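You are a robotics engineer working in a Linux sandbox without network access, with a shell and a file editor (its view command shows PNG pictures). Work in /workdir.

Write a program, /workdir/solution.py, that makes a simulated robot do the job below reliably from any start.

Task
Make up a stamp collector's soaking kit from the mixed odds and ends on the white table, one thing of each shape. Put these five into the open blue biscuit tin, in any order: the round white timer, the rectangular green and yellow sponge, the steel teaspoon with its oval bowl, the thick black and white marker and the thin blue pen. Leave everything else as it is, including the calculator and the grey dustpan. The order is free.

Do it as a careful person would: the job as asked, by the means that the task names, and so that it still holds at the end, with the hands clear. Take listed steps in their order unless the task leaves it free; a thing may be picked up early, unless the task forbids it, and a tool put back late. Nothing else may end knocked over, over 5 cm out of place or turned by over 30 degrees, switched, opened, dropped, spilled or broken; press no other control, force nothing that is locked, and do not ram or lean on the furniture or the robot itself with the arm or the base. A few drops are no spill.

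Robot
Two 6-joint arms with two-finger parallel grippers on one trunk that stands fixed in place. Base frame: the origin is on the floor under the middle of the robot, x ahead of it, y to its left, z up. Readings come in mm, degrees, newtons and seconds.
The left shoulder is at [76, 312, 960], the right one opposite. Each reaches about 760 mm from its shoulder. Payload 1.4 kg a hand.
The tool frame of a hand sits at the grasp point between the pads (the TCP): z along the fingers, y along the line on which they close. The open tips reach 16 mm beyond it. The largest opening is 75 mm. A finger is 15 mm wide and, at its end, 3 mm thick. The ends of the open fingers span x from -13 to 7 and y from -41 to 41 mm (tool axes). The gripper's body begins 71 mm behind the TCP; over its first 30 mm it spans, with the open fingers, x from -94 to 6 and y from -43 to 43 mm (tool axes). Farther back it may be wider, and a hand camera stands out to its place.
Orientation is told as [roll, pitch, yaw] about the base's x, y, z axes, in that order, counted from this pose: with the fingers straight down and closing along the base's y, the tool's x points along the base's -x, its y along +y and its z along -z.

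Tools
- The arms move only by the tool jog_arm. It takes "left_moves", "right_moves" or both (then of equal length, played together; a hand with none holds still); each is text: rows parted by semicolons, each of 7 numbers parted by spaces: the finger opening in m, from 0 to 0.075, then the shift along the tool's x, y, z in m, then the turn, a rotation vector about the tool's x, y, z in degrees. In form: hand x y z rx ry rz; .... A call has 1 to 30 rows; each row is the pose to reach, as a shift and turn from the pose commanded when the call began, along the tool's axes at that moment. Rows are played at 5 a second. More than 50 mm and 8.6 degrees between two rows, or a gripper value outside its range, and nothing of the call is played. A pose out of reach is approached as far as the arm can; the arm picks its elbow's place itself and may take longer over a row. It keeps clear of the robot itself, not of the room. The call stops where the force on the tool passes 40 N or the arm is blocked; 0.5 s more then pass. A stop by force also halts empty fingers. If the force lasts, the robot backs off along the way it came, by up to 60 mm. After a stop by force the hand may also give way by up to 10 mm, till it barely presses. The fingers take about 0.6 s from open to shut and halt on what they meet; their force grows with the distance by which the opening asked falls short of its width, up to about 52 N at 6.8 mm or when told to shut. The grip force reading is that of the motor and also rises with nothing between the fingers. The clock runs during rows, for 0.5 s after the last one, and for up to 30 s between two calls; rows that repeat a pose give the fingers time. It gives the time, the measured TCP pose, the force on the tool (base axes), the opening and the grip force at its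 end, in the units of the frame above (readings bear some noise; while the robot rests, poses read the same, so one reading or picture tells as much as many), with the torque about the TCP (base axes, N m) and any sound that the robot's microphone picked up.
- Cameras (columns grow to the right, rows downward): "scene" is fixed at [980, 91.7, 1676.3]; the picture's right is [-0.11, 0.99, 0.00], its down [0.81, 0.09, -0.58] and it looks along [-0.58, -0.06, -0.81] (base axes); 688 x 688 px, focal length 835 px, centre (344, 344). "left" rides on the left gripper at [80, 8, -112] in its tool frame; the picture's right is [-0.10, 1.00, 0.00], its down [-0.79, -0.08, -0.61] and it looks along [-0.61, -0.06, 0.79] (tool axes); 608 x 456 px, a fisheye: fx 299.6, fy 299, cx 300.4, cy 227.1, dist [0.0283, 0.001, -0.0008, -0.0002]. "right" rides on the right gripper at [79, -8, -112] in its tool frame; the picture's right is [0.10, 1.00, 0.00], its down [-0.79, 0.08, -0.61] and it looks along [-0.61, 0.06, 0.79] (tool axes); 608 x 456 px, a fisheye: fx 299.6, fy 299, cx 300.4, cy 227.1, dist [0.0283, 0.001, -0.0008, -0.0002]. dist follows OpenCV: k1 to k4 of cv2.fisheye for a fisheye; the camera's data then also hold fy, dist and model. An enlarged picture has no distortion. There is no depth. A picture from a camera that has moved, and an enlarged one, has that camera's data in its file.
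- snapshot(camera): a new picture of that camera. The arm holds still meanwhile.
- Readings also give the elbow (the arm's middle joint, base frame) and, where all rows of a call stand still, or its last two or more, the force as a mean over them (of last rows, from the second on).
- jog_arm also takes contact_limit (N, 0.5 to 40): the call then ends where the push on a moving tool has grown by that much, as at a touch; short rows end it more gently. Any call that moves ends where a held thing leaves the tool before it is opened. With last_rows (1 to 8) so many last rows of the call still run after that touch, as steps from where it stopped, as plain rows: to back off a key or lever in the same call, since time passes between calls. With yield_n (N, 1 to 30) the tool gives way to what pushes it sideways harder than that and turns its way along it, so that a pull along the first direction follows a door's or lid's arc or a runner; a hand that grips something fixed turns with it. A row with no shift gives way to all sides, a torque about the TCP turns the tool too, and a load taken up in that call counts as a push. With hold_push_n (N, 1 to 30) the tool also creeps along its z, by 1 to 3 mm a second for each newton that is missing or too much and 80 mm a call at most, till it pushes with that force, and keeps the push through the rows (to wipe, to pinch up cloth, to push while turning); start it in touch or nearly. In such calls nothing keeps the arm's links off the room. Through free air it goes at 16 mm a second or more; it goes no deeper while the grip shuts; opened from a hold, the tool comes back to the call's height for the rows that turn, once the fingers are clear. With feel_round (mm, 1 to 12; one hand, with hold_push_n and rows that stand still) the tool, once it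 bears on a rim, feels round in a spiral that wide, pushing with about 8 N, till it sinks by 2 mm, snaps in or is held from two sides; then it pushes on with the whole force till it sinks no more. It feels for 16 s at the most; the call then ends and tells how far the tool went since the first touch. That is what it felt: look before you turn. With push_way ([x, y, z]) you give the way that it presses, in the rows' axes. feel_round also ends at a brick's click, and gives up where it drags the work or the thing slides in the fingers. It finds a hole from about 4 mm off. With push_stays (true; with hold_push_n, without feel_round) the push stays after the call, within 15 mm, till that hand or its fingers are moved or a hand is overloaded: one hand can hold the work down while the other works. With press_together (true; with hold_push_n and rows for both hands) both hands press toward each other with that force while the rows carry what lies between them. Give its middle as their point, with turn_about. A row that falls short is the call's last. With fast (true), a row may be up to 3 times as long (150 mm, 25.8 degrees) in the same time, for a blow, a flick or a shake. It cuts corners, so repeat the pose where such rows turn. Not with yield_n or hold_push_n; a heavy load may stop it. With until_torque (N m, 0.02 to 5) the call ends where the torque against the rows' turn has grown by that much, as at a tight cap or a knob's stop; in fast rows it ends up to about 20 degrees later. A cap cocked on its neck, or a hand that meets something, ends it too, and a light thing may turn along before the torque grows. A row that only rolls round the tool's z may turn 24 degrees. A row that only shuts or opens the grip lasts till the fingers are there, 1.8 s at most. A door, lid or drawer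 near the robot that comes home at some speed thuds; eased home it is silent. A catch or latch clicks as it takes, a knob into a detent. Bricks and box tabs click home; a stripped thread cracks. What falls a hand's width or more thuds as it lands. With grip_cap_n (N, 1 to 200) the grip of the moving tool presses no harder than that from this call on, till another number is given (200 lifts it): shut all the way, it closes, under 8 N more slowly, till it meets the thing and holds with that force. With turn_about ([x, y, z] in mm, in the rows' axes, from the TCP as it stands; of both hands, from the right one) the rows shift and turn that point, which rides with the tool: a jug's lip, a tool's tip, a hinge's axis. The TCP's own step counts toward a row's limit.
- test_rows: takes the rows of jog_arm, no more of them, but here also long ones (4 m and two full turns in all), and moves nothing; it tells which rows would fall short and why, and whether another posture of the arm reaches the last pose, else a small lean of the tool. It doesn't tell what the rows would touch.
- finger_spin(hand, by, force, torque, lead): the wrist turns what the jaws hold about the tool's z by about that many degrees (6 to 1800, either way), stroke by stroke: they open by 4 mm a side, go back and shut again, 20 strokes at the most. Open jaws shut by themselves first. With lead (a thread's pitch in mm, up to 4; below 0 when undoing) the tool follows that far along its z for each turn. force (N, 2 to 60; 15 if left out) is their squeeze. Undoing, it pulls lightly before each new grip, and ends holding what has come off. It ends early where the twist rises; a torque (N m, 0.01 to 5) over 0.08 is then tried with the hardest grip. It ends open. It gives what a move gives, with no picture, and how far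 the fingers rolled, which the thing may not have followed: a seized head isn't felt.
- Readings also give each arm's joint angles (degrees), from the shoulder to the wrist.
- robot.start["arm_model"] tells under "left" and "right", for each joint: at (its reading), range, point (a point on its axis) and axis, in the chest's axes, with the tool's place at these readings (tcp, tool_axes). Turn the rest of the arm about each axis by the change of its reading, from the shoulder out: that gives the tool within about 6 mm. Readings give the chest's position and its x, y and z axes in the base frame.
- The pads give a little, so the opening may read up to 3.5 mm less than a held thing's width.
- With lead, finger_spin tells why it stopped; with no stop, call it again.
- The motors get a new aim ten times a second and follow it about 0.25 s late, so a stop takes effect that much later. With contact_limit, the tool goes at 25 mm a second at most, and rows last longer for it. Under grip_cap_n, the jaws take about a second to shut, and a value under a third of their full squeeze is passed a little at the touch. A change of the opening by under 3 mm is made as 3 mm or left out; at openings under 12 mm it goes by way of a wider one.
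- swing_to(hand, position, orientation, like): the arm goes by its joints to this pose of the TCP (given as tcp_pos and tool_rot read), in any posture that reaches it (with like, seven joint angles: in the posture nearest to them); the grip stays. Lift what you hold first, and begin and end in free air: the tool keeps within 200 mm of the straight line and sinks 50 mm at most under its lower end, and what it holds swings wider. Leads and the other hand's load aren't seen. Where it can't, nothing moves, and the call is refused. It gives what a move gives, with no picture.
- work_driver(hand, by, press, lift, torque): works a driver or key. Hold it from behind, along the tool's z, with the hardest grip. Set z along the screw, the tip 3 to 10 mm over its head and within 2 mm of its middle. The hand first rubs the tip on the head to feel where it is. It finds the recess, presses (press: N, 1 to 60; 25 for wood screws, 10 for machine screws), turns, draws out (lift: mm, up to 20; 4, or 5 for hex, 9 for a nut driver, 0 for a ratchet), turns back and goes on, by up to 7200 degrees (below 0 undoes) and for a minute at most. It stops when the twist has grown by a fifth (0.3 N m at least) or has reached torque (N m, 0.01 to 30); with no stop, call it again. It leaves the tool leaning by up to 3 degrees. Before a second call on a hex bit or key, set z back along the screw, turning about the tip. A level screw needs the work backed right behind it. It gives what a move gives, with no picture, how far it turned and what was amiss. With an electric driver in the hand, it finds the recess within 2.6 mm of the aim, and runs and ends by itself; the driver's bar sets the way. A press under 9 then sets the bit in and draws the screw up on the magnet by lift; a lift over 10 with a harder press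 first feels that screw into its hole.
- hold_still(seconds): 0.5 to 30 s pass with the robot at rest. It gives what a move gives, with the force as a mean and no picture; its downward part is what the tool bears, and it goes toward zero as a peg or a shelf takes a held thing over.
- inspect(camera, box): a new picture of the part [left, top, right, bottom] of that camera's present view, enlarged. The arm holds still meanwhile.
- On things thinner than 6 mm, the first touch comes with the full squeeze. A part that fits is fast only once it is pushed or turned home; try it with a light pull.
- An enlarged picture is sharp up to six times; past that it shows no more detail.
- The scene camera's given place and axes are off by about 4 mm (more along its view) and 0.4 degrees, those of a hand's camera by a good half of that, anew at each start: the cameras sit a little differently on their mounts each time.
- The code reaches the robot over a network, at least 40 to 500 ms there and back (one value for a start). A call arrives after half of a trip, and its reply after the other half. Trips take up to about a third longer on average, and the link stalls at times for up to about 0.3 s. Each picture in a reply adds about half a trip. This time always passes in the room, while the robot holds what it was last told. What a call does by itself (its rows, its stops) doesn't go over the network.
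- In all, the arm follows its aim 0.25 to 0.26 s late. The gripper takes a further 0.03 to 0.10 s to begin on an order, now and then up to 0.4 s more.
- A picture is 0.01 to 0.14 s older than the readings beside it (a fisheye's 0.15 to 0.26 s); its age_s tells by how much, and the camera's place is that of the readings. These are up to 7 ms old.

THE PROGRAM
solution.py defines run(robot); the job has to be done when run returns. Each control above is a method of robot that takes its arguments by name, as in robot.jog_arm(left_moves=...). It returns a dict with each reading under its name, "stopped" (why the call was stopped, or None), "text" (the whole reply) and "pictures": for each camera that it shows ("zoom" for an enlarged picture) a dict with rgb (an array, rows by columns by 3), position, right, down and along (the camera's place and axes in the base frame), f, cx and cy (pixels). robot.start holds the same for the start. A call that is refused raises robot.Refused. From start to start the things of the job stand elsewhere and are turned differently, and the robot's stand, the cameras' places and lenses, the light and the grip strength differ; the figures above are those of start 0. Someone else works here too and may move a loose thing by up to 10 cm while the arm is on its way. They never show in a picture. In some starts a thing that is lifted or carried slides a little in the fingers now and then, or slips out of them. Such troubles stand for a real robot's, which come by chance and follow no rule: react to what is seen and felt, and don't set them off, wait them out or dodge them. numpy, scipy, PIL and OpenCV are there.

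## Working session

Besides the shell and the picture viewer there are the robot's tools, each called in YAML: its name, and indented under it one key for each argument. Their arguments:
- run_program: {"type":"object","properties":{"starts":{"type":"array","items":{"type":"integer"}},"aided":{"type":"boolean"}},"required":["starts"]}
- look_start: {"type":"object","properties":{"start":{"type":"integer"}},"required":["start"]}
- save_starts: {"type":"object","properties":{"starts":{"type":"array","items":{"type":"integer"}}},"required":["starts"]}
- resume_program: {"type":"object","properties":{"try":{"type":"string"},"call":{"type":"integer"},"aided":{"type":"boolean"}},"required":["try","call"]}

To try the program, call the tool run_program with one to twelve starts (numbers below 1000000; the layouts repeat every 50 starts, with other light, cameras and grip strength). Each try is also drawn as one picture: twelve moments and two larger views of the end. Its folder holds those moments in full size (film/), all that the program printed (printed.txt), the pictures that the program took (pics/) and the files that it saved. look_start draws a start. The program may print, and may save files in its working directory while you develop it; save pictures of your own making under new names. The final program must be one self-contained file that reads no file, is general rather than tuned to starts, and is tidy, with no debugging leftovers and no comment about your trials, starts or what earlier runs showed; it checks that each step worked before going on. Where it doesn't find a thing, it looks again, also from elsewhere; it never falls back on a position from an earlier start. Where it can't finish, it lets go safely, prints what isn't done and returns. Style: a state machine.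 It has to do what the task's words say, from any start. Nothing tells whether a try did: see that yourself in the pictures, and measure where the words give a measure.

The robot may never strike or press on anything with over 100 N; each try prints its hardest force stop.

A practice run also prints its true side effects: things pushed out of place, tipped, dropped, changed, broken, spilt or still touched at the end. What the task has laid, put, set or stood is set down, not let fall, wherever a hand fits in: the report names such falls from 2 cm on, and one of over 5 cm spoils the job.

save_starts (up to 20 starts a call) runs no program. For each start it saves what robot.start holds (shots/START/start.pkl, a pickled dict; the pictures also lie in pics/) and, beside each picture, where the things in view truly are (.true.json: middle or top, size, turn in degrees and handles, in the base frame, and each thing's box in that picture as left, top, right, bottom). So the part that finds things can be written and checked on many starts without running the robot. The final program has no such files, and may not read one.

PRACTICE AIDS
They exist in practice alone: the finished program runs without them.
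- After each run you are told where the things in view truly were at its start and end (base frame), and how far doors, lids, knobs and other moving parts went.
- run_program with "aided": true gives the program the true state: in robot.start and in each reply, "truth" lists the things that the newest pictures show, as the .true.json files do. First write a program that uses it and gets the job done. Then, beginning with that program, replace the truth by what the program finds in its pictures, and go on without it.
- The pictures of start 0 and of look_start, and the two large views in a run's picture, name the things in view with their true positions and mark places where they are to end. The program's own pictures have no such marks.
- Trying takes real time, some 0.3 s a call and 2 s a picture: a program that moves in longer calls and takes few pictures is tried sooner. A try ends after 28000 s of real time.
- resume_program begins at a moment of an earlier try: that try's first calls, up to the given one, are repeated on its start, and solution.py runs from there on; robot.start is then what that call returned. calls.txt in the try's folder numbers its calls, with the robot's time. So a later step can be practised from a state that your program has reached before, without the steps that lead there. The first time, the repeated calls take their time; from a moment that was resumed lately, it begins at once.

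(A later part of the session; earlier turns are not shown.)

```bash
cd /workdir && wc -l src/*.py debug.py && cat build.sh && cat src/a_geom.py src/b_shapes.py
```

```text
   92 src/a_geom.py
   75 src/b_shapes.py
  247 src/c_vision.py
   96 src/d_body.py
  280 src/e_world.py
  226 src/f_plan.py
  173 src/g_arm.py
  291 src/h_job.py
   86 debug.py
 1566 total
#!/bin/bash
cd /workdir; cat src/[a-z]_*.py > solution.py
[ "$1" = final ] || cat debug.py >> solution.py
python3 -c "import ast;ast.parse(open('solution.py').read())"
"""Puts the timer, sponge, teaspoon, marker and pen into the biscuit tin.

Lengths are in mm and angles in degrees, unless a name says otherwise. A pose is a 4 x 4 matrix.
"""
from collections import Counter, namedtuple
from copy import copy
from dataclasses import dataclass
from enum import Enum, auto

import cv2
import numpy as np
from scipy.spatial.transform import Rotation

TABLE = 750.0
UP = np.array([0.0, 0.0, 1.0])
FINGERS_DOWN = np.diag([-1.0, 1.0, -1.0])
WORK_AREA = np.array([[230.0, -570.0], [820.0, 440.0]])


# ---------------------------------------------------------------- geometry

def unit(v):
    return v / np.maximum(np.linalg.norm(v, axis=-1, keepdims=True), 1e-9)


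def pose(rotation, position):
    """One pose, or a stack of them."""
    out = np.zeros(np.broadcast_shapes(np.shape(rotation)[:-2], np.shape(position)[:-1]) + (4, 4))
    out[..., :3, :3], out[..., :3, 3], out[..., 3, 3] = rotation, position, 1.0
    return out


def turn(axes, angles):
    return Rotation.from_euler(axes, angles, degrees=True).as_matrix()


def flat_pose(x, y, z, yaw):
    return pose(turn("z", yaw), np.stack(np.broadcast_arrays(x, y, z), -1))


def inverse(p):
    back = np.swapaxes(p[..., :3, :3], -1, -2)
    return pose(back, -(back @ p[..., :3, 3:])[..., 0])


def yaw_of(p):
    return np.degrees(np.arctan2(p[..., 1, 0], p[..., 0, 0]))


def apply(p, points):
    return points @ np.swapaxes(p[..., :3, :3], -1, -2) + p[..., None, :3, 3]


def shifted(p, shift):
    return pose(p[..., :3, :3], p[..., :3, 3] + shift)


def nudged(p, twist):
    """The pose turned about its own origin (twist[:3]) and shifted (twist[3:]), in base axes."""
    rotation = Rotation.from_rotvec(twist[..., :3], degrees=True).as_matrix()
    return pose(rotation @ p[..., :3, :3], p[..., :3, 3] + twist[..., 3:])


def twist_between(a, b):
    return np.r_[Rotation.from_matrix(b[:3, :3] @ a[:3, :3].T).as_rotvec(degrees=True), b[:3, 3] - a[:3, 3]]


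def separation(a, b):
    """How far two poses lie apart in plan view, and by what angle they differ."""
    twist = twist_between(a, b)
    return np.linalg.norm(twist[3:5]), np.linalg.norm(twist[:3])


def grid(*axes):
    return np.stack(np.meshgrid(*axes, indexing="ij"), -1).reshape(-1, len(axes)).astype(float)


def wire(corners, spacing):
    """Points along a chain of corners."""
    run = np.r_[0, np.cumsum(np.linalg.norm(np.diff(corners, axis=0), axis=1))]
    along = np.linspace(0, run[-1], int(run[-1] / spacing) + 2)
    return np.stack([np.interp(along, run, column) for column in np.transpose(corners)], 1)


def wrapped(angle, period=360.0):
    return (angle + period / 2) % period - period / 2


def ramp(value, low, high):
    return np.clip((value - low) / (high - low), 0.0, 1.0)


# ---------------------------------------------------------------- what the things look like

Part = namedtuple("Part", "points cue weight")


def lathe(*rings, stretch=1.0, at=0.0):
    """Rings (radius, height) about z."""
    a = np.linspace(0, 2 * np.pi, 60, endpoint=False)
    return np.vstack([np.c_[at + stretch * r * np.cos(a), r * np.sin(a), np.full_like(a, z)] for r, z in rings])


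def rod(height, *rings):
    """Rings (place along x, radius) about a level axis."""
    a = np.linspace(0, 2 * np.pi, 20, endpoint=False)
    return np.vstack([np.c_[np.full_like(a, x), r * np.cos(a), height + r * np.sin(a)] for x, r in rings])


def slab(length, width, corner, bottom, top):
    rings = lathe((corner, bottom), (corner, top))
    return rings + np.sign(rings + 1e-9) * [length / 2 - corner, width / 2 - corner, 0]


def mirrored(*corners):
    return np.array([(x, side * y, z) for x, y, z in corners for side in (-1.0, 1.0)])


@dataclass(frozen=True, eq=False)
class Shape:
    """Convex coloured parts about the middle of the footprint, x along the length."""
    name: str
    parts: tuple
    size: tuple
    period: float  # the turn about z after which it looks the same; 0 for round things
    sure: float    # the least match that counts as having seen it

    def tipped(self, axis, angle, period, weights, sure):
        """The same thing lying another way up."""
        clouds = [part.points @ turn(axis, angle).T for part in self.parts]
        low, high = np.vstack(clouds).min(0), np.vstack(clouds).max(0)
        origin = np.r_[(low[:2] + high[:2]) / 2, low[2]]
        parts = tuple(Part(cloud - origin, part.cue, weight) for cloud, part, weight in zip(clouds, self.parts, weights))
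        return Shape(self.name, parts, tuple(np.round(high - low).astype(int)), period, sure)


TIN = Shape("biscuit tin", (
    Part(lathe((96.9, 83.7)), "mouth", 1.0),
    Part(lathe((97.4, 0.8), (97, 82.7)), "blue", 1.0)), (196, 196, 85), 0, 0.45)
TIMER = Shape("timer", (
    Part(lathe((31, 35.2), (31, 46), (30.6, 52), (28.5, 56), (20, 61)), "light", 1.0),
    Part(lathe((30.7, 0), (30.7, 33)), "grey", 0.25)), (62, 62, 61), 0, 0.7)
SPONGE = Shape("sponge", (
    Part(slab(93.5, 63, 7, 24.6, 30.5), "green", 1.0),
    Part(slab(93.5, 63.5, 7, 1, 24), "yellow", 0.3)), (92, 62, 31), 180, 0.5)
MARKER = Shape("marker", (
    Part(rod(8.5, (19, 8.8), (64, 8.8), (67.3, 7.5)), "dark", 1.0),
    Part(rod(8.5, (-59, 8), (19, 8)), "light", 0.7),
    Part(rod(8.5, (-67.2, 7.6), (-59, 8.2)), "dark", 0.5)), (135, 18, 18), 360, 0.6)
PEN = Shape("pen", (
    Part(rod(5, (-61.8, 3.5), (-58, 4.8), (19.4, 4.8)), "blue", 1.0),
    Part(rod(5, (19.4, 4.5), (52.7, 4.5)), "dark", 0.7)), (142, 10, 10), 360, 0.55)
SPOON = Shape("teaspoon", (
    Part(lathe((14.1, 10.5), (7, 2), stretch=1.62, at=46), "steel", 1.0),
    Part(mirrored((-70, 1.5, 2), (-67, 3.9, 2), (-58, 4.3, 3.3), (21, 1.6, 11.5)), "steel", 1.0)), (140, 29, 14), 360, 0.58)
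PAN = Shape("dustpan", (
    Part(mirrored((-152.6, 121.5, 1), (10, 120, 45), (61.3, 122, 45), (60.3, 122, 0)), "tray", 1.0),
    Part(mirrored((64, 10.7, 36), (64, 10.7, 50), (182, 10.7, 44), (182, 10.7, 57)), "tray", 0.3)), (380, 245, 64), 360, 0.42)
FUNNEL = Shape("jar with funnel", (
    Part(lathe((43, 141), (38, 112)), "teal", 1.0),), (124, 124, 145), 0, 0.35)

SPONGE_ON_EDGE = SPONGE.tipped("x", 90, 360, (0.5, 1.0), 0.55)
SPONGE_UPSIDE_DOWN = SPONGE.tipped("x", 180, 180, (0.3, 1.0), 0.55)
TIMER_ON_SIDE = TIMER.tipped("y", 90, 360, (1.0, 0.6), 0.8)
OTHER_FORMS = {SPONGE: (SPONGE_ON_EDGE, SPONGE_UPSIDE_DOWN), TIMER: (TIMER_ON_SIDE,)}
```

```bash
cd /workdir && cat src/c_vision.py src/d_body.py
```

```text
# ---------------------------------------------------------------- seeing

SHADED_CUES = ("light", "grey", "mouth", "finger")  # parts that may be lighter or darker than what is behind them


def disc(radius):
    """A round mask for growing and shrinking regions."""
    span = np.arange(-int(radius), int(radius) + 1)
    return (np.hypot(span[:, None], span) <= int(radius) + 0.5).astype(np.uint8)


class View:
    """A picture, the pose of its camera, and maps of how well each pixel suits each colour cue."""

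    def __init__(self, picture, white=None):
        self.picture = picture
        u, _, vt = np.linalg.svd(np.c_[picture["right"], picture["down"], picture["along"]])
        self.camera = pose(u @ vt, picture["position"])
        rgb = cv2.GaussianBlur(picture["rgb"].astype(np.float32), (0, 0), 0.7)
        level = rgb.sum(2)
        self.open = cv2.erode((cv2.blur(level, (5, 5)) > 24).astype(np.float32), np.ones((5, 5)))
        self.white = np.median(rgb[level > np.percentile(level, 65)], axis=0) if white is None else white
        self.rgb = rgb / self.white
        self.cues = self.colour_cues()

    @property
    def eye(self):
        return self.camera[:3, 3]

    def seen_from(self, camera):
        """The same picture for another camera pose, with a mask of its own."""
        other = copy(self)
        other.camera, other.open = camera, self.open.copy()
        return other

    def colour_cues(self):
        """For each cue, the maps that tell the inside of a part from what lies around it."""
        red, green, blue = cv2.split(np.log((self.rgb + 0.06) / 1.06))
        light = (red + green + blue) / 3
        plain = ramp(np.maximum(abs(blue - green), abs(red - green)), 0.4, 0.2)
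        pixel = self.pixel_size(np.r_[self.eye[:2], TABLE])
        contrast = cv2.morphologyEx(light, cv2.MORPH_GRADIENT, disc(1))
        busy = cv2.morphologyEx(ramp(contrast, 0.11, 0.24), cv2.MORPH_CLOSE, disc(np.clip(3.5 / pixel, 1, 15)))
        steel = cv2.erode(busy, disc(1))
        blueness = ramp(np.minimum(blue - green, (blue - red) / 2), 0.1, 0.36)
        tray = 2 * ramp(light, -0.1, -0.7)
        inside = {
            "blue": blueness,
            "green": ramp(green - np.maximum(red, blue), 0.05, 0.3),
            "yellow": ramp(np.minimum(red, green) - blue, 0.15, 0.55),
            "teal": ramp(np.minimum(green, blue) - red, 0.15, 0.45) * ramp(blue - green, 0.35, 0.22),
            "dark": ramp(light, -0.75, -1.25) * plain,
            "tray": tray * plain * ramp(light, -2.4, -2.0),
            "steel": steel,
            "light": ramp(light, -0.6, -0.3) * plain,
            "grey": ramp(light, -0.25, -0.5) * plain,
            "mouth": 1 - blueness,
            "finger": ramp(light, -0.7, -1.2),
            "table": ramp(light, -0.42, -0.3) * plain * (1 - busy),
        }
        outside = {**inside, **dict.fromkeys(SHADED_CUES, red), "dark": light, "tray": tray,
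                   "steel": np.maximum(steel, 1 - ramp(light, -0.85, -0.65) * plain)}
        return {cue: (inside[cue], outside[cue]) for cue in inside}

    def pixel_size(self, point):
        return np.linalg.norm(point - self.eye) / self.picture["f"]

    def project(self, points):
        p = self.picture
        q = (points - self.eye) @ self.camera[:3, :3]
        if p.get("model") == "fisheye":
            radius = np.hypot(q[..., 0], q[..., 1]) + 1e-9
            angle = np.minimum(np.arctan2(radius, q[..., 2]), 1.6)
            scale = angle * (1 + sum(k * angle ** (2 * i + 2) for i, k in enumerate(p["dist"]))) / radius
        else:
            scale = 1 / np.maximum(q[..., 2], 1e-3)
        return np.stack([p["cx"] - 0.5 + p["f"] * scale * q[..., 0],
                         p["cy"] - 0.5 + p.get("fy", p["f"]) * scale * q[..., 1]], -1).astype(np.float32)

    def box_around(self, points):
        """A square of the picture that shows points with a margin."""
        pixels, size = self.project(points), np.array(self.open.shape[::-1])
        side = np.clip(1.5 * np.ptp(pixels, axis=0).max(), size.max() / 5, size.min())
        corner = np.clip((pixels.min(0) + pixels.max(0) - side) / 2, 0, size - side)
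        return [int(value) for value in (*corner, *(corner + side))]

    def cover(self, points, margin):
        """The pixels that a convex body takes up."""
        hull = cv2.convexHull(np.clip(self.project(points), -5000, 5000).astype(np.int32))
        mask = cv2.fillConvexPoly(np.zeros_like(self.open), hull, 1.0)
        return cv2.polylines(mask, [hull], True, 1.0, 2 * margin)

    def block(self, points, margin=3):
        self.open *= 1 - self.cover(points, margin)

    @staticmethod
    def read(image, pixels):
        return cv2.remap(image, pixels, None, cv2.INTER_LINEAR)


Outline = namedtuple("Outline", "part points normals")


class Sighting(namedtuple("Sighting", "pose rows gaps match shown")):
    """A fitted pose, its linearised edge gaps, how well its outline matches and how much of that is in view."""

    @property
    def merit(self):
        return self.match * min(self.shown, 0.7)

    def beats(self, level):
        """Whether the match passes a level, which rises when little of the outline is in view."""
        return self.shown > 0.22 and self.match > level + max(0.5 - self.shown, 0.0)


def edge_strength(cue, own, other, inner, outer):
    """How much the step from the inner to the outer samples of a cue's two maps looks like a part's border."""
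    if cue in SHADED_CUES:
        step = abs(other[inner] - other[outer])
        return own[inner] * step / (step + 0.08)
    if cue == "dark":
        return own[inner] * ramp(other[outer] - other[inner], 0.05, 0.4)
    return np.clip(own[inner] - other[outer], 0, 1)


def outlines(shape, at, eye, spacing):
    """Points on the visible border of each part, with outward normals square to the line of sight."""
    clouds = [apply(at, part.points) for part in shape.parts]
    ahead = unit(np.vstack(clouds).mean(0) - eye)
    across = unit(np.cross(ahead, [0.31, 0.83, 0.47]))
    axes = np.c_[across, np.cross(ahead, across), ahead]
    depth = np.linalg.norm(clouds[0].mean(0) - eye)

    def flatten(points):
        q = (points - eye) @ axes
        return (depth * q[:, :2] / np.maximum(q[:, 2:], 1.0)).astype(np.float32)

    order = np.argsort([np.linalg.norm(cloud.mean(0) - eye) for cloud in clouds])
    found, nearer = [], []
    for i in order:
        flat = flatten(clouds[i])
        loop = cv2.convexHull(flat, returnPoints=False).ravel()
        corners = clouds[i][np.r_[loop, loop[0]]]
        run = np.r_[0, np.cumsum(np.linalg.norm(np.diff(flat[np.r_[loop, loop[0]]], axis=0), axis=1))]
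        count = int(np.clip(run[-1] / spacing, 8, 300 / spacing))
        along = (np.arange(count) + 0.5) * run[-1] / count
        points = np.stack([np.interp(along, run, corners[:, k]) for k in range(3)], 1)
        side = np.searchsorted(run, along) - 1
        normals = unit(np.cross(corners[side + 1] - corners[side], points - eye))
        normals *= np.sign(np.sum(normals * (points - clouds[i].mean(0))))
        keep = np.ones(count, bool)
        for hull in nearer:
            keep &= [cv2.pointPolygonTest(hull, tuple(p), True) < 0 for p in flatten(points - 1.5 * normals).tolist()]
        nearer.append(flat[loop])
        if keep.sum() >= 3:
            part = shape.parts[i]._replace(weight=shape.parts[i].weight * min(2 * keep.mean(), 1.0))
            found.append(Outline(part, points[keep], normals[keep]))
    return found


def candidates(view, shape, area, base, yaws):
    """The level poses on a surface at height base whose outline suits the picture, the best first."""
    cell = max(2.0, shape.size[1] / 45)
    pad = int(1.3 * shape.size[0] / 2 / cell + shape.size[2] / cell) + 6
    height = base + shape.parts[0].points[:, 2].mean()
    tiles = np.ceil((area[1] - area[0]) / np.clip(4000 * cell / shape.size[2], 130, 400)).astype(int)
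    extent = (area[1] - area[0]) / tiles
    nx, ny = np.ceil(extent / cell).astype(int)
    found = []
    for corner in area[0] + grid(range(tiles[0]), range(tiles[1])) * extent:
        middle = corner + extent / 2
        spots = corner + cell * grid(range(-pad, nx + pad), range(-pad, ny + pad))
        pixels = view.project(np.c_[spots, np.full(len(spots), height)]).reshape(nx + 2 * pad, ny + 2 * pad, 2)
        seen = view.read(view.open, pixels) > 0.99
        if not seen.any():
            continue
        maps = {part.cue: [np.where(seen, view.read(image, pixels), np.nan) for image in view.cues[part.cue]]
                for part in shape.parts}

        def windows(points):
            spot = view.eye[:2] + (points[:, :2] - view.eye[:2]) * (view.eye[2] - height) / (view.eye[2] - points[:, 2:])
            cells = np.clip(np.round((spot - middle) / cell).astype(int) + pad, 0, 2 * pad)
            return [np.s_[i:i + nx, j:j + ny] for i, j in cells]

        best, best_yaw = np.zeros((nx, ny), np.float32), np.zeros((nx, ny))
        for yaw in yaws:
            score, weights = np.zeros((nx, ny), np.float32), 0.0
            for part, points, normals in outlines(shape, flat_pose(*middle, base, yaw), view.eye, 9.0):
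                inset = min(2.5 * cell, 0.35 * np.ptp(part.points[:, 1]))
                total = np.zeros((nx, ny), np.float32)
                for i, o in zip(windows(points - inset * normals), windows(points + 2.2 * cell * normals)):
                    total += np.fmax(edge_strength(part.cue, *maps[part.cue], i, o), 0)
                score += part.weight * np.sqrt(total / len(points))
                weights += part.weight
            score /= weights
            best_yaw[score > best] = yaw
            best = np.maximum(best, score)
        peaks = np.argwhere((best == cv2.dilate(best, np.ones((11, 11)))) & (best > 0.35))
        found += [(best[i, j], flat_pose(*(corner + cell * np.array([i, j])), base, best_yaw[i, j])) for i, j in peaks]
    return [at for _, at in sorted(found, key=lambda item: -item[0])]


def edges(view, outline, reach):
    """For each outline point: how far outward the border lies, how clear it is, and whether it is in view."""
    part, points, normals = outline
    step = max(0.5 * view.pixel_size(points.mean(0)), 0.35)
    half = int(np.ceil(reach / step)) + 5
    offsets = step * np.arange(-half, half + 1)
    pixels = view.project(points[:, None] + offsets[:, None] * normals[:, None])
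    own, other, rgb, seen = (view.read(image, pixels) for image in (*view.cues[part.cue], view.rgb, view.open))
    strength = edge_strength(part.cue, own, other, np.s_[:, :-6], np.s_[:, 6:])
    strength *= np.minimum(seen[:, :-6], seen[:, 6:]) > 0.99
    slope = np.linalg.norm(rgb[:, 4:-2] - rgb[:, 2:-4], axis=2)
    offsets = offsets[3:-3]
    peak = np.argmax(strength * np.exp(-0.3 * (offsets / reach) ** 2), 1)
    slope *= abs(offsets - offsets[peak, None]) < 4.5 * step
    crest = np.maximum(slope - 0.7 * slope.max(1, keepdims=True), 0) + 1e-12
    return (crest @ offsets / crest.sum(1), strength[np.arange(len(points)), peak],
            seen[:, half - 3:half + 4].min(1) > 0.99)


def fit(view, shape, guess, spread):
    """Moves a pose until the shape's outline lies on the picture's edges; spread is the prior of its twist."""
    at = guess
    pixel = view.pixel_size(guess[:3, 3])
    noise = max(0.6 * pixel, 0.5)
    for reach in (16.0, 12.0)[:int(shape.size[1] // 90)] + (9.0, 7.0, 5.0, 4.0, 3.0, 2.5, 2.5):
        rows, gaps, match, weights, shown = [], [], 0.0, 1e-9, []
        for outline in outlines(shape, at, view.eye, 3.0):
            part, points, normals = outline
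            gap, strength, seen = edges(view, outline, max(min(reach, 0.6 * np.ptp(part.points[:, 1])), 1.5 * pixel))
            trust = ramp(strength, 0.2, 0.55) * seen
            root = np.sqrt(part.weight * trust / (1 + (gap / max(reach / 2.5, noise)) ** 2))
            rows.append(root[:, None] * np.c_[np.radians(np.cross(points - at[:3, 3], normals)), normals])
            gaps.append(root * gap)
            match += part.weight * np.sqrt(np.sum(trust * ramp(abs(gap), 2 * noise + 1, noise + 0.5)) * seen.mean() / len(gap))
            weights += part.weight * seen.mean()
            shown += list(seen)
        if not rows:
            return Sighting(at, np.zeros((0, 6)), np.zeros(0), 0.0, 0.0)
        rows, gaps = np.vstack(rows) / (2.5 * noise), np.concatenate(gaps) / (2.5 * noise)
        prior = np.diag(1 / np.square(spread))
        move = np.linalg.solve(rows.T @ rows + prior, rows.T @ gaps + prior @ twist_between(at, guess))
        at = nudged(at, move)
    return Sighting(at, rows, gaps - rows @ move, (match / weights) ** 2, float(np.mean(shown)))


# ---------------------------------------------------------------- the hand's form, in tool axes

# Cuts through a finger from its tip to its root: z, the x of its slanted edge, its thickness.
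FINGER = np.array([(15.6, -5.3, 2.9), (4, -16.2, 4.9), (-12, -26.8, 7.9), (-25, -35.2, 13.5),
                   (-35, -41.3, 17.6), (-45, -62, 21.9), (-55, -96, 25), (-68, -96, 25)])
FINGER_BACK = 6.1
FULL_OPENING = 75.0
PAD = np.array([0.0, 0.0, 8.0])
WRIST = np.array([[-44.0, 0.0, -166.5]])
MOTOR = grid((-72, -16), (-30, 30), (-190, -84))


def finger_edge(gap, side, slanted, outer):
    """One of the four long edges of a finger, from its tip to its root."""
    z, edge, thickness = FINGER.T
    return np.c_[np.where(slanted, edge, FINGER_BACK), side * (gap / 2 + outer * thickness), z]


def finger_edges(gap, side):
    return np.array([finger_edge(gap, side, slanted, outer) for slanted in (0, 1) for outer in (0, 1)])


def fingertips(gap):
    return np.vstack([finger_edges(gap, side)[:, 0] for side in (-1, 1)])


def hand_bodies(gap):
    """The convex parts of a hand that its own camera sees."""
    pieces = [finger_edges(gap, side)[:, i:i + 2].reshape(-1, 3) for side in (-1, 1) for i in range(len(FINGER) - 1)]
    cuts = np.linspace(-1, 1, 6) * max(gap / 2 + 25, 45)
    return pieces + [grid((-96, 7), cuts[i:i + 2], (-84, -63)) for i in range(5)] + [MOTOR]


def hand_points(gap):
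    """Points on the edges by which a hand could touch something."""
    fingers = [wire(edge, 6.0) for side in (-1, 1) for edge in finger_edges(gap, side)]
    rims = [wire(np.array([(-94, -43, z), (7, -43, z), (7, 43, z), (-94, 43, z), (-94, -43, z)]), 9.0) for z in (-62, -84)]
    stalk = grid(range(-16, 75, 9), (-14, 14), (-113,))
    camera = grid((70, 80, 90, 101), (-23, 0, 23), (-135, -120, -104))
    return np.vstack(fingers + rims + [stalk, camera, MOTOR, lathe((70, 0))[::4] + WRIST])


def finger_offset(view, gap):
    """How far the fingers lie from where a view in tool axes expects them."""
    points, normals = [], []
    for side in (-1, 1):
        corners = np.vstack([finger_edge(gap, side, 0, 1)[6::-1], finger_edge(gap, side, 0, 0)[:1],
                             finger_edge(gap, side, 1, 0)[:5]])
        steps = np.repeat(np.diff(corners, axis=0), 4, axis=0)
        points.append(np.repeat(corners[:-1], 4, axis=0) + steps * (np.arange(len(steps))[:, None] % 4 + 0.5) / 4)
        normals.append(side * unit(np.cross(points[-1] - view.eye, steps)))
    points, normals, offset = np.vstack(points), np.vstack(normals), np.zeros(3)
    for reach in (7.0, 6.0, 4.0, 3.0, 2.0, 1.5):
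        gaps, strength, seen = edges(view, Outline(Part(None, "finger", 1.0), points + offset, normals), reach)
        weights = ramp(strength, 0.3, 0.6) * seen / (1 + (3 * gaps / reach) ** 2)
        offset += np.linalg.solve(normals.T * weights @ normals + 0.06 * np.eye(3), normals.T * weights @ gaps - 0.06 * offset)
    return offset


# ---------------------------------------------------------------- the arms' reach

SHOULDERS = {"left": np.array([60.0, 300.0, 960.0]), "right": np.array([60.0, -300.0, 960.0])}
SHOULDER_OFFSET, UPPER_ARM, FOREARM, WRIST_LINK = 20.0, 264.0, 252.0, 73.7


def bearing(side, point):
    return np.degrees(np.arctan2(point[..., 1] - SHOULDERS[side][1], point[..., 0] - SHOULDERS[side][0]))


def posture(side, tool):
    """The wrist's bearing, distance and height from the shoulder, then the hand's tilt, side lean and roll."""
    wrist = apply(tool, WRIST)[..., 0, :]
    azimuth, offset = bearing(side, wrist), wrist - SHOULDERS[side]
    angles = Rotation.from_matrix(turn("z", -azimuth) @ tool[..., :3, :3] @ FINGERS_DOWN).as_euler("YXZ", degrees=True)
    place = np.stack([azimuth, np.hypot(offset[..., 0], offset[..., 1]), offset[..., 2]], -1)
    return np.concatenate([place, angles * [-1, 1, 1]], -1)


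def tool_in(side, postures):
    azimuth, distance, height = np.moveaxis(postures[..., :3], -1, 0)
    around = turn("z", azimuth)
    rotation = around @ turn("YXZ", postures[..., 3:] * [-1, 1, 1]) @ FINGERS_DOWN
    wrist = SHOULDERS[side] + distance[..., None] * around[..., 0] + height[..., None] * UP
    return pose(rotation, wrist - rotation @ WRIST[0])


def slack(side, tool):
    """Roughly how many mm a pose lies inside the arm's reach and joint ranges."""
    _, distance, height, tilt, lean, roll = np.moveaxis(posture(side, tool), -1, 0)
    out = distance - SHOULDER_OFFSET - WRIST_LINK * np.sin(np.radians(tilt))
    up = height + WRIST_LINK * np.cos(np.radians(tilt))
    span = np.hypot(out, up)
    bend = np.arccos(np.clip((FOREARM ** 2 + span ** 2 - UPPER_ARM ** 2) / (2 * FOREARM * span), -1, 1))
    wrist_angle = 76 + np.degrees(np.arctan2(up, out) - bend) - tilt
    return np.min([UPPER_ARM + FOREARM - 4 - span, out - 150,
                   3 * (87 - wrist_angle), 3 * (80 - abs(lean)), 3 * (116 - abs(roll))], axis=0)
```

```bash
cd /workdir && cat src/e_world.py
```

```text
# ---------------------------------------------------------------- keeping track of the table

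KIT = (SPOON, PEN, SPONGE, MARKER, TIMER)
LANDMARKS = (TIN, SPONGE, TIMER, MARKER, PEN, PAN, SPOON)  # the surest first
SHAPES = (FUNNEL, *LANDMARKS)
MOUTH = TIN.parts[0].points
TIN_RADIUS, TIN_FLOOR, PAN_FLOOR = 95.0, 4.0, 3.5
MAP_CELL = 4.0

# Standard deviations of twists (three angles, three shifts).
ERROR_AT_START = {"left": (3.5, 3.5, 3, 5, 5, 5), "right": (3.5, 3.5, 3, 5, 5, 5), "scene": (0.4, 0.4, 0.4, 5, 5, 7)}
ERROR_PER_ROW = np.array([0.3, 0.3, 0.25, 1.2, 1.2, 1.2])
SIGHTING_NOISE = np.array([0.4, 0.4, 0.4, 0.6, 0.6, 0.8])
NEWLY_FOUND = np.array([1.0, 1.0, 30, 40, 40, 1.2])
SEARCH_SPREAD = np.array([1.5, 1.5, 20, 20, 20, 1.5])
JUST_LAID = np.array([3.0, 3.0, 8, 8, 8, 2.5])
ON_A_HEAP = np.array([5.0, 5.0, 20, 20, 20, 6.0])
CERTAIN = 0.8  # a match that needs no closer look

# A picture with the told pose of what carries its camera, the camera's pose on that, and the camera's way to take one.
Shot = namedtuple("Shot", "camera view told mount take")


def body(shape, at):
    return apply(at, np.vstack([part.points for part in shape.parts]))


def square(at, reach):
    """The corners of an area around a pose."""
    return at[:2, 3] + [[-reach], [reach]]


def spin_range(shape, middle=0.0, reach=180.0):
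    """The turns about z at which a shape is looked for."""
    if not shape.period:
        return [middle]
    reach = min(reach, shape.period / 2)
    return middle + np.arange(-np.floor(reach / 6), np.floor(reach / 6) + 1) * 6


class World:
    """A Kalman filter over the things' poses and the errors of the arms' readings and of the scene camera.

    An arm's error is a twist of its hand, in axes that turn with the arm.
    """

    def __init__(self):
        self.at = {}
        self.form = {thing: thing for thing in SHAPES}  # the way up that each thing lies
        self.touched = set()                            # the things that may have tipped over or fallen
        self.error = {camera: np.zeros(6) for camera in ERROR_AT_START}
        self.slot = {key: slice(6 * i, 6 * i + 6) for i, key in enumerate((*SHAPES, *self.error))}
        self.covariance = np.zeros((6 * len(self.slot),) * 2)
        for camera, spread in ERROR_AT_START.items():
            self.loosen(camera, spread)
        self.map_size = np.ceil((WORK_AREA[1] - WORK_AREA[0]) / MAP_CELL).astype(int)
        self.bare = np.zeros(self.map_size, bool)

    def loosen(self, key, spread):
        self.covariance[self.slot[key], self.slot[key]] += np.diag(np.square(spread))

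    def put(self, thing, at, spread):
        self.at[thing] = at
        self.covariance[self.slot[thing], :] = self.covariance[:, self.slot[thing]] = 0.0
        self.loosen(thing, spread)

    def in_tin(self, point):
        return TIN in self.at and np.linalg.norm(point[:2] - self.at[TIN][:2, 3]) < TIN_RADIUS

    def packed(self, thing):
        return thing in KIT and thing in self.at and self.in_tin(self.at[thing][:3, 3])

    def contents(self):
        return [thing for thing in KIT if self.packed(thing)]

    def floor(self, point):
        """The height of what a thing of the kit would lie on at a point."""
        if self.in_tin(point):
            return TABLE + TIN_FLOOR
        if PAN in self.at:
            x, y, _ = apply(inverse(self.at[PAN]), point[None])[0]
            if -153 < x < 62 and abs(y) < 122:
                return TABLE + PAN_FLOOR * ramp(x, -153, -125)
        return TABLE

    # -- readings and true poses

    @staticmethod
    def error_axes(camera, told):
        if camera == "scene":
            return np.eye(6)
        return np.kron(np.eye(2), turn("z", bearing(camera, apply(told, WRIST)[..., 0, :])))

    def corrected(self, camera, told):
        """The true pose of a hand or of the scene camera."""
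        return nudged(told, self.error_axes(camera, told) @ self.error[camera])

    def as_read(self, side, tool):
        """The reading at which a hand truly has a pose."""
        told = tool
        for _ in range(2):
            told = nudged(tool, -self.error_axes(side, told) @ self.error[side])
        return told

    def slack(self, side, tool):
        return slack(side, self.as_read(side, tool))

    # -- the filter

    def sensitivity(self, shot, thing):
        """How the state moves the pose at which a thing appears in a shot."""
        carried = np.eye(6)
        carried[3:, :3] = np.radians(np.cross(np.eye(3), self.at[thing][:3, 3] - shot.told[:3, 3]).T)
        rows = np.zeros((6, len(self.covariance)))
        rows[:, self.slot[thing]] = np.eye(6)
        rows[:, self.slot[shot.camera]] = -carried @ self.error_axes(shot.camera, shot.told)
        return rows

    def absorb(self, shot, thing, sighting, gate=np.inf):
        """Updates the state by a sighting, unless it is too unlikely."""
        q, rows = np.linalg.qr(sighting.rows)
        surprise = q.T @ sighting.gaps - rows @ twist_between(sighting.pose, self.at[thing])
        model = rows @ self.sensitivity(shot, thing)
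        expected = model @ self.covariance @ model.T + rows * SIGHTING_NOISE ** 2 @ rows.T + np.eye(len(rows))
        if surprise @ np.linalg.solve(expected, surprise) > gate:
            return False
        gain = np.linalg.solve(expected, model @ self.covariance).T
        step = gain @ surprise
        self.covariance -= gain @ expected @ gain.T
        for key in self.at:
            self.at[key] = nudged(self.at[key], step[self.slot[key]])
        for key in self.error:
            self.error[key] += step[self.slot[key]]
        return True

    def relocate(self, shot, thing, form, sighting):
        """Starts afresh with a thing that is new or has been moved; what is in the tin goes with the tin."""
        position = sighting.pose[:3, 3]
        if thing is TIN and TIN in self.at:
            shift = (position - self.at[TIN][:3, 3]) * [1, 1, 0]
            for content in self.contents():
                self.put(content, shifted(self.at[content], shift), JUST_LAID)
        if thing in KIT and self.in_tin(position):
            self.put(thing, sighting.pose, ON_A_HEAP)
        else:
            height = self.floor(position) if thing in KIT else TABLE
            self.put(thing, flat_pose(*position[:2], height, yaw_of(sighting.pose)), NEWLY_FOUND)
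        self.form[thing] = form
        self.absorb(shot, thing, sighting)

    # -- finding things in a shot

    def view_of(self, shot):
        return shot.view.seen_from(self.corrected(shot.camera, shot.told) @ shot.mount)

    def guesses(self, shot, view, thing):
        """Likely apparent poses of a known thing, each with the spread that is left about it."""
        at, form, model = self.at[thing], self.form[thing], self.sensitivity(shot, thing)
        doubt = model @ self.covariance @ model.T + np.diag(SIGHTING_NOISE ** 2)
        ray = at[:3, 3] - view.eye
        level = np.c_[np.zeros((3, 2)), [0, 0, 1], np.eye(3, 2) * [[1], [1], [0]], np.r_[-ray[:2] / ray[2], 0]]
        level = level if form.period else level[:2]
        expected = level @ doubt @ level.T
        gain = np.linalg.solve(expected + 2 * np.eye(len(level)), level @ doubt).T
        spread = 2 * np.sqrt(np.diag(doubt))
        yield at, spread
        reach = 3 * np.sqrt(np.diag(expected)[:2, None].T) + 8
        for found in candidates(view, form, at[:2, 3] + [[-1], [1]] * reach, at[2, 3],
                                spin_range(form, yaw_of(at), 1.5 * spread[2]))[:2]:
            offset = np.r_[found[:2, 3] - at[:2, 3], wrapped(yaw_of(found) - yaw_of(at))]
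            yield nudged(at, gain @ offset[:len(level)]), spread

    def track(self, shot, thing, may_have_moved):
        """Looks for a thing near where it should be, and tells whether it is there."""
        view, at, form = self.view_of(shot), self.at[thing], self.form[thing]
        distance = np.linalg.norm(at[:3, 3] - view.eye)
        if self.packed(thing):
            view.open *= view.cover(apply(self.at[TIN], MOUTH), 1)
        for other in {TIN, TIMER, SPONGE} & set(self.at) - {thing}:
            nested = TIN in (thing, other) and (self.packed(thing) or self.packed(other))
            if not nested and np.linalg.norm(self.at[other][:3, 3] - view.eye) < distance:
                view.block(body(self.form[other], self.at[other]), 2)
        border = np.vstack([outline.points for outline in outlines(form, at, view.eye, 6.0)])
        if view.read(view.open, view.project(border)[None]).mean() < 0.25 or view.pixel_size(at[:3, 3]) > 2.2:
            return False
        best = max((fit(view, form, *guess) for guess in self.guesses(shot, view, thing)), key=lambda s: s.merit)
        if best.beats(0.8 * form.sure) and self.absorb(shot, thing, best, gate=35.0):
            return True
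        if not best.beats(max(form.sure, 0.65)):
            return False
        self.loosen(shot.camera, ERROR_AT_START[shot.camera])  # it may be the camera that has moved
        if may_have_moved:
            self.relocate(shot, thing, form, best)
        return may_have_moved

    def hunches(self, shot, thing, forms, area, inside, margin):
        """The likeliest forms and sightings of a thing all over an area, inside the tin or outside it."""
        view = self.view_of(shot)
        if inside:
            view.open *= view.cover(apply(self.at[TIN], MOUTH), 1)
        for other, at in self.at.items():
            holds_it = other is PAN or (other is TIN and inside) or (thing is TIN and self.packed(other))
            if other is not thing and not holds_it:
                for part in self.form[other].parts:
                    view.block(apply(at, part.points), 1)
        found, spread = [], ON_A_HEAP if inside else SEARCH_SPREAD
        for form in forms:
            for at in candidates(view, form, area, TABLE + inside * TIN_FLOOR, spin_range(form))[:6]:
                if thing in KIT:
                    at = shifted(at, (self.floor(at[:3, 3]) - at[2, 3]) * UP)
                sighting = fit(view, form, fit(view, form, at, spread).pose, spread)
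                where = sighting.pose[:3, 3]
                in_place = thing not in KIT or self.in_tin(where) == inside
                if in_place and view.pixel_size(where) < 2.0 and sighting.beats(form.sure + margin):
                    found.append((form, sighting))
        return sorted(found, key=lambda item: 0.7 * item[0].sure - item[1].merit)

    def search(self, shot, thing, area, inside):
        """Looks for a thing inside or outside the tin, enlarging what is doubtful. Tells whether it was found."""
        unlikely = self.packed(thing) and not inside if thing in KIT else thing in self.at
        margin = 0.15 * unlikely
        forms = (thing, *OTHER_FORMS.get(thing, ())) if thing in self.touched else (thing,)
        for form, sighting in self.hunches(shot, thing, forms, area, inside, margin - 0.17)[:3]:
            source = shot
            if thing in KIT and sighting.match < CERTAIN + margin:
                source = shot.take(self.view_of(shot).box_around(body(form, sighting.pose)), shot.view.white)
                closer = self.hunches(source, thing, (form,), square(sighting.pose, 25), inside, margin)
                sighting = closer[0][1] if closer else None
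            if sighting and sighting.beats(form.sure + margin):
                self.relocate(source, thing, form, sighting)
                return True
        return False

    def observe(self, shot, on_table=(), in_tin=()):
        """Updates the known things by a shot and searches it for the named ones. Gives those that it shows."""
        named = (*on_table, *in_tin)
        seen = {thing for thing in LANDMARKS if thing in self.at and self.track(shot, thing, thing in named)}
        for thing in SHAPES:
            searches = []
            if thing in on_table and (thing not in seen or self.packed(thing)):
                if thing in self.at and not self.packed(thing):
                    searches.append((square(self.at[thing], 110), False))
                searches.append((WORK_AREA, False))
            if thing in in_tin and thing not in seen and TIN in self.at:
                searches.append((square(self.at[TIN], TIN_RADIUS), True))
            if any(self.search(shot, thing, area, inside) for area, inside in searches):
                seen.add(thing)
        if len(seen) >= 2 and TIN in self.at:
            self.note_bare_table(self.view_of(shot))
        return seen

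    def note_bare_table(self, view):
        spots = WORK_AREA[0] + MAP_CELL * grid(*map(range, self.map_size))
        points = np.c_[spots, np.full(len(spots), TABLE)].reshape(*self.map_size, 3)
        near = np.linalg.norm(points - view.eye, axis=2) < min(2.0 * view.picture["f"], 2.5 * (view.eye[2] - TABLE))
        light = near & (view.read(view.cues["table"][0] * view.open, view.project(points)) > 0.7)
        _, patches = cv2.connectedComponents(cv2.erode(light.astype(np.uint8), np.ones((3, 3))))
        beside_tin = np.linalg.norm(points[..., :2] - self.at[TIN][:2, 3], axis=2) < TIN_RADIUS + 50
        table = np.isin(patches, patches[beside_tin & (patches > 0)])
        self.bare |= cv2.dilate(table.astype(np.uint8), np.ones((3, 3))) > 0


def take_picture(robot, camera, box=None):
    if box:
        return robot.inspect(camera=camera, box=box)["pictures"]["zoom"]
    return robot.snapshot(camera=camera)["pictures"][camera]


class SceneCamera:
    def __init__(self, robot, world):
        self.robot, self.world = robot, world

    def shot(self, box=None, white=None, picture=None):
        view = View(picture or take_picture(self.robot, "scene", box), white)
        return Shot("scene", view, view.camera, np.eye(4), self.shot)

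    def look(self, on_table=(), in_tin=(), picture=None):
        return self.world.observe(self.shot(picture=picture), on_table, in_tin)
```

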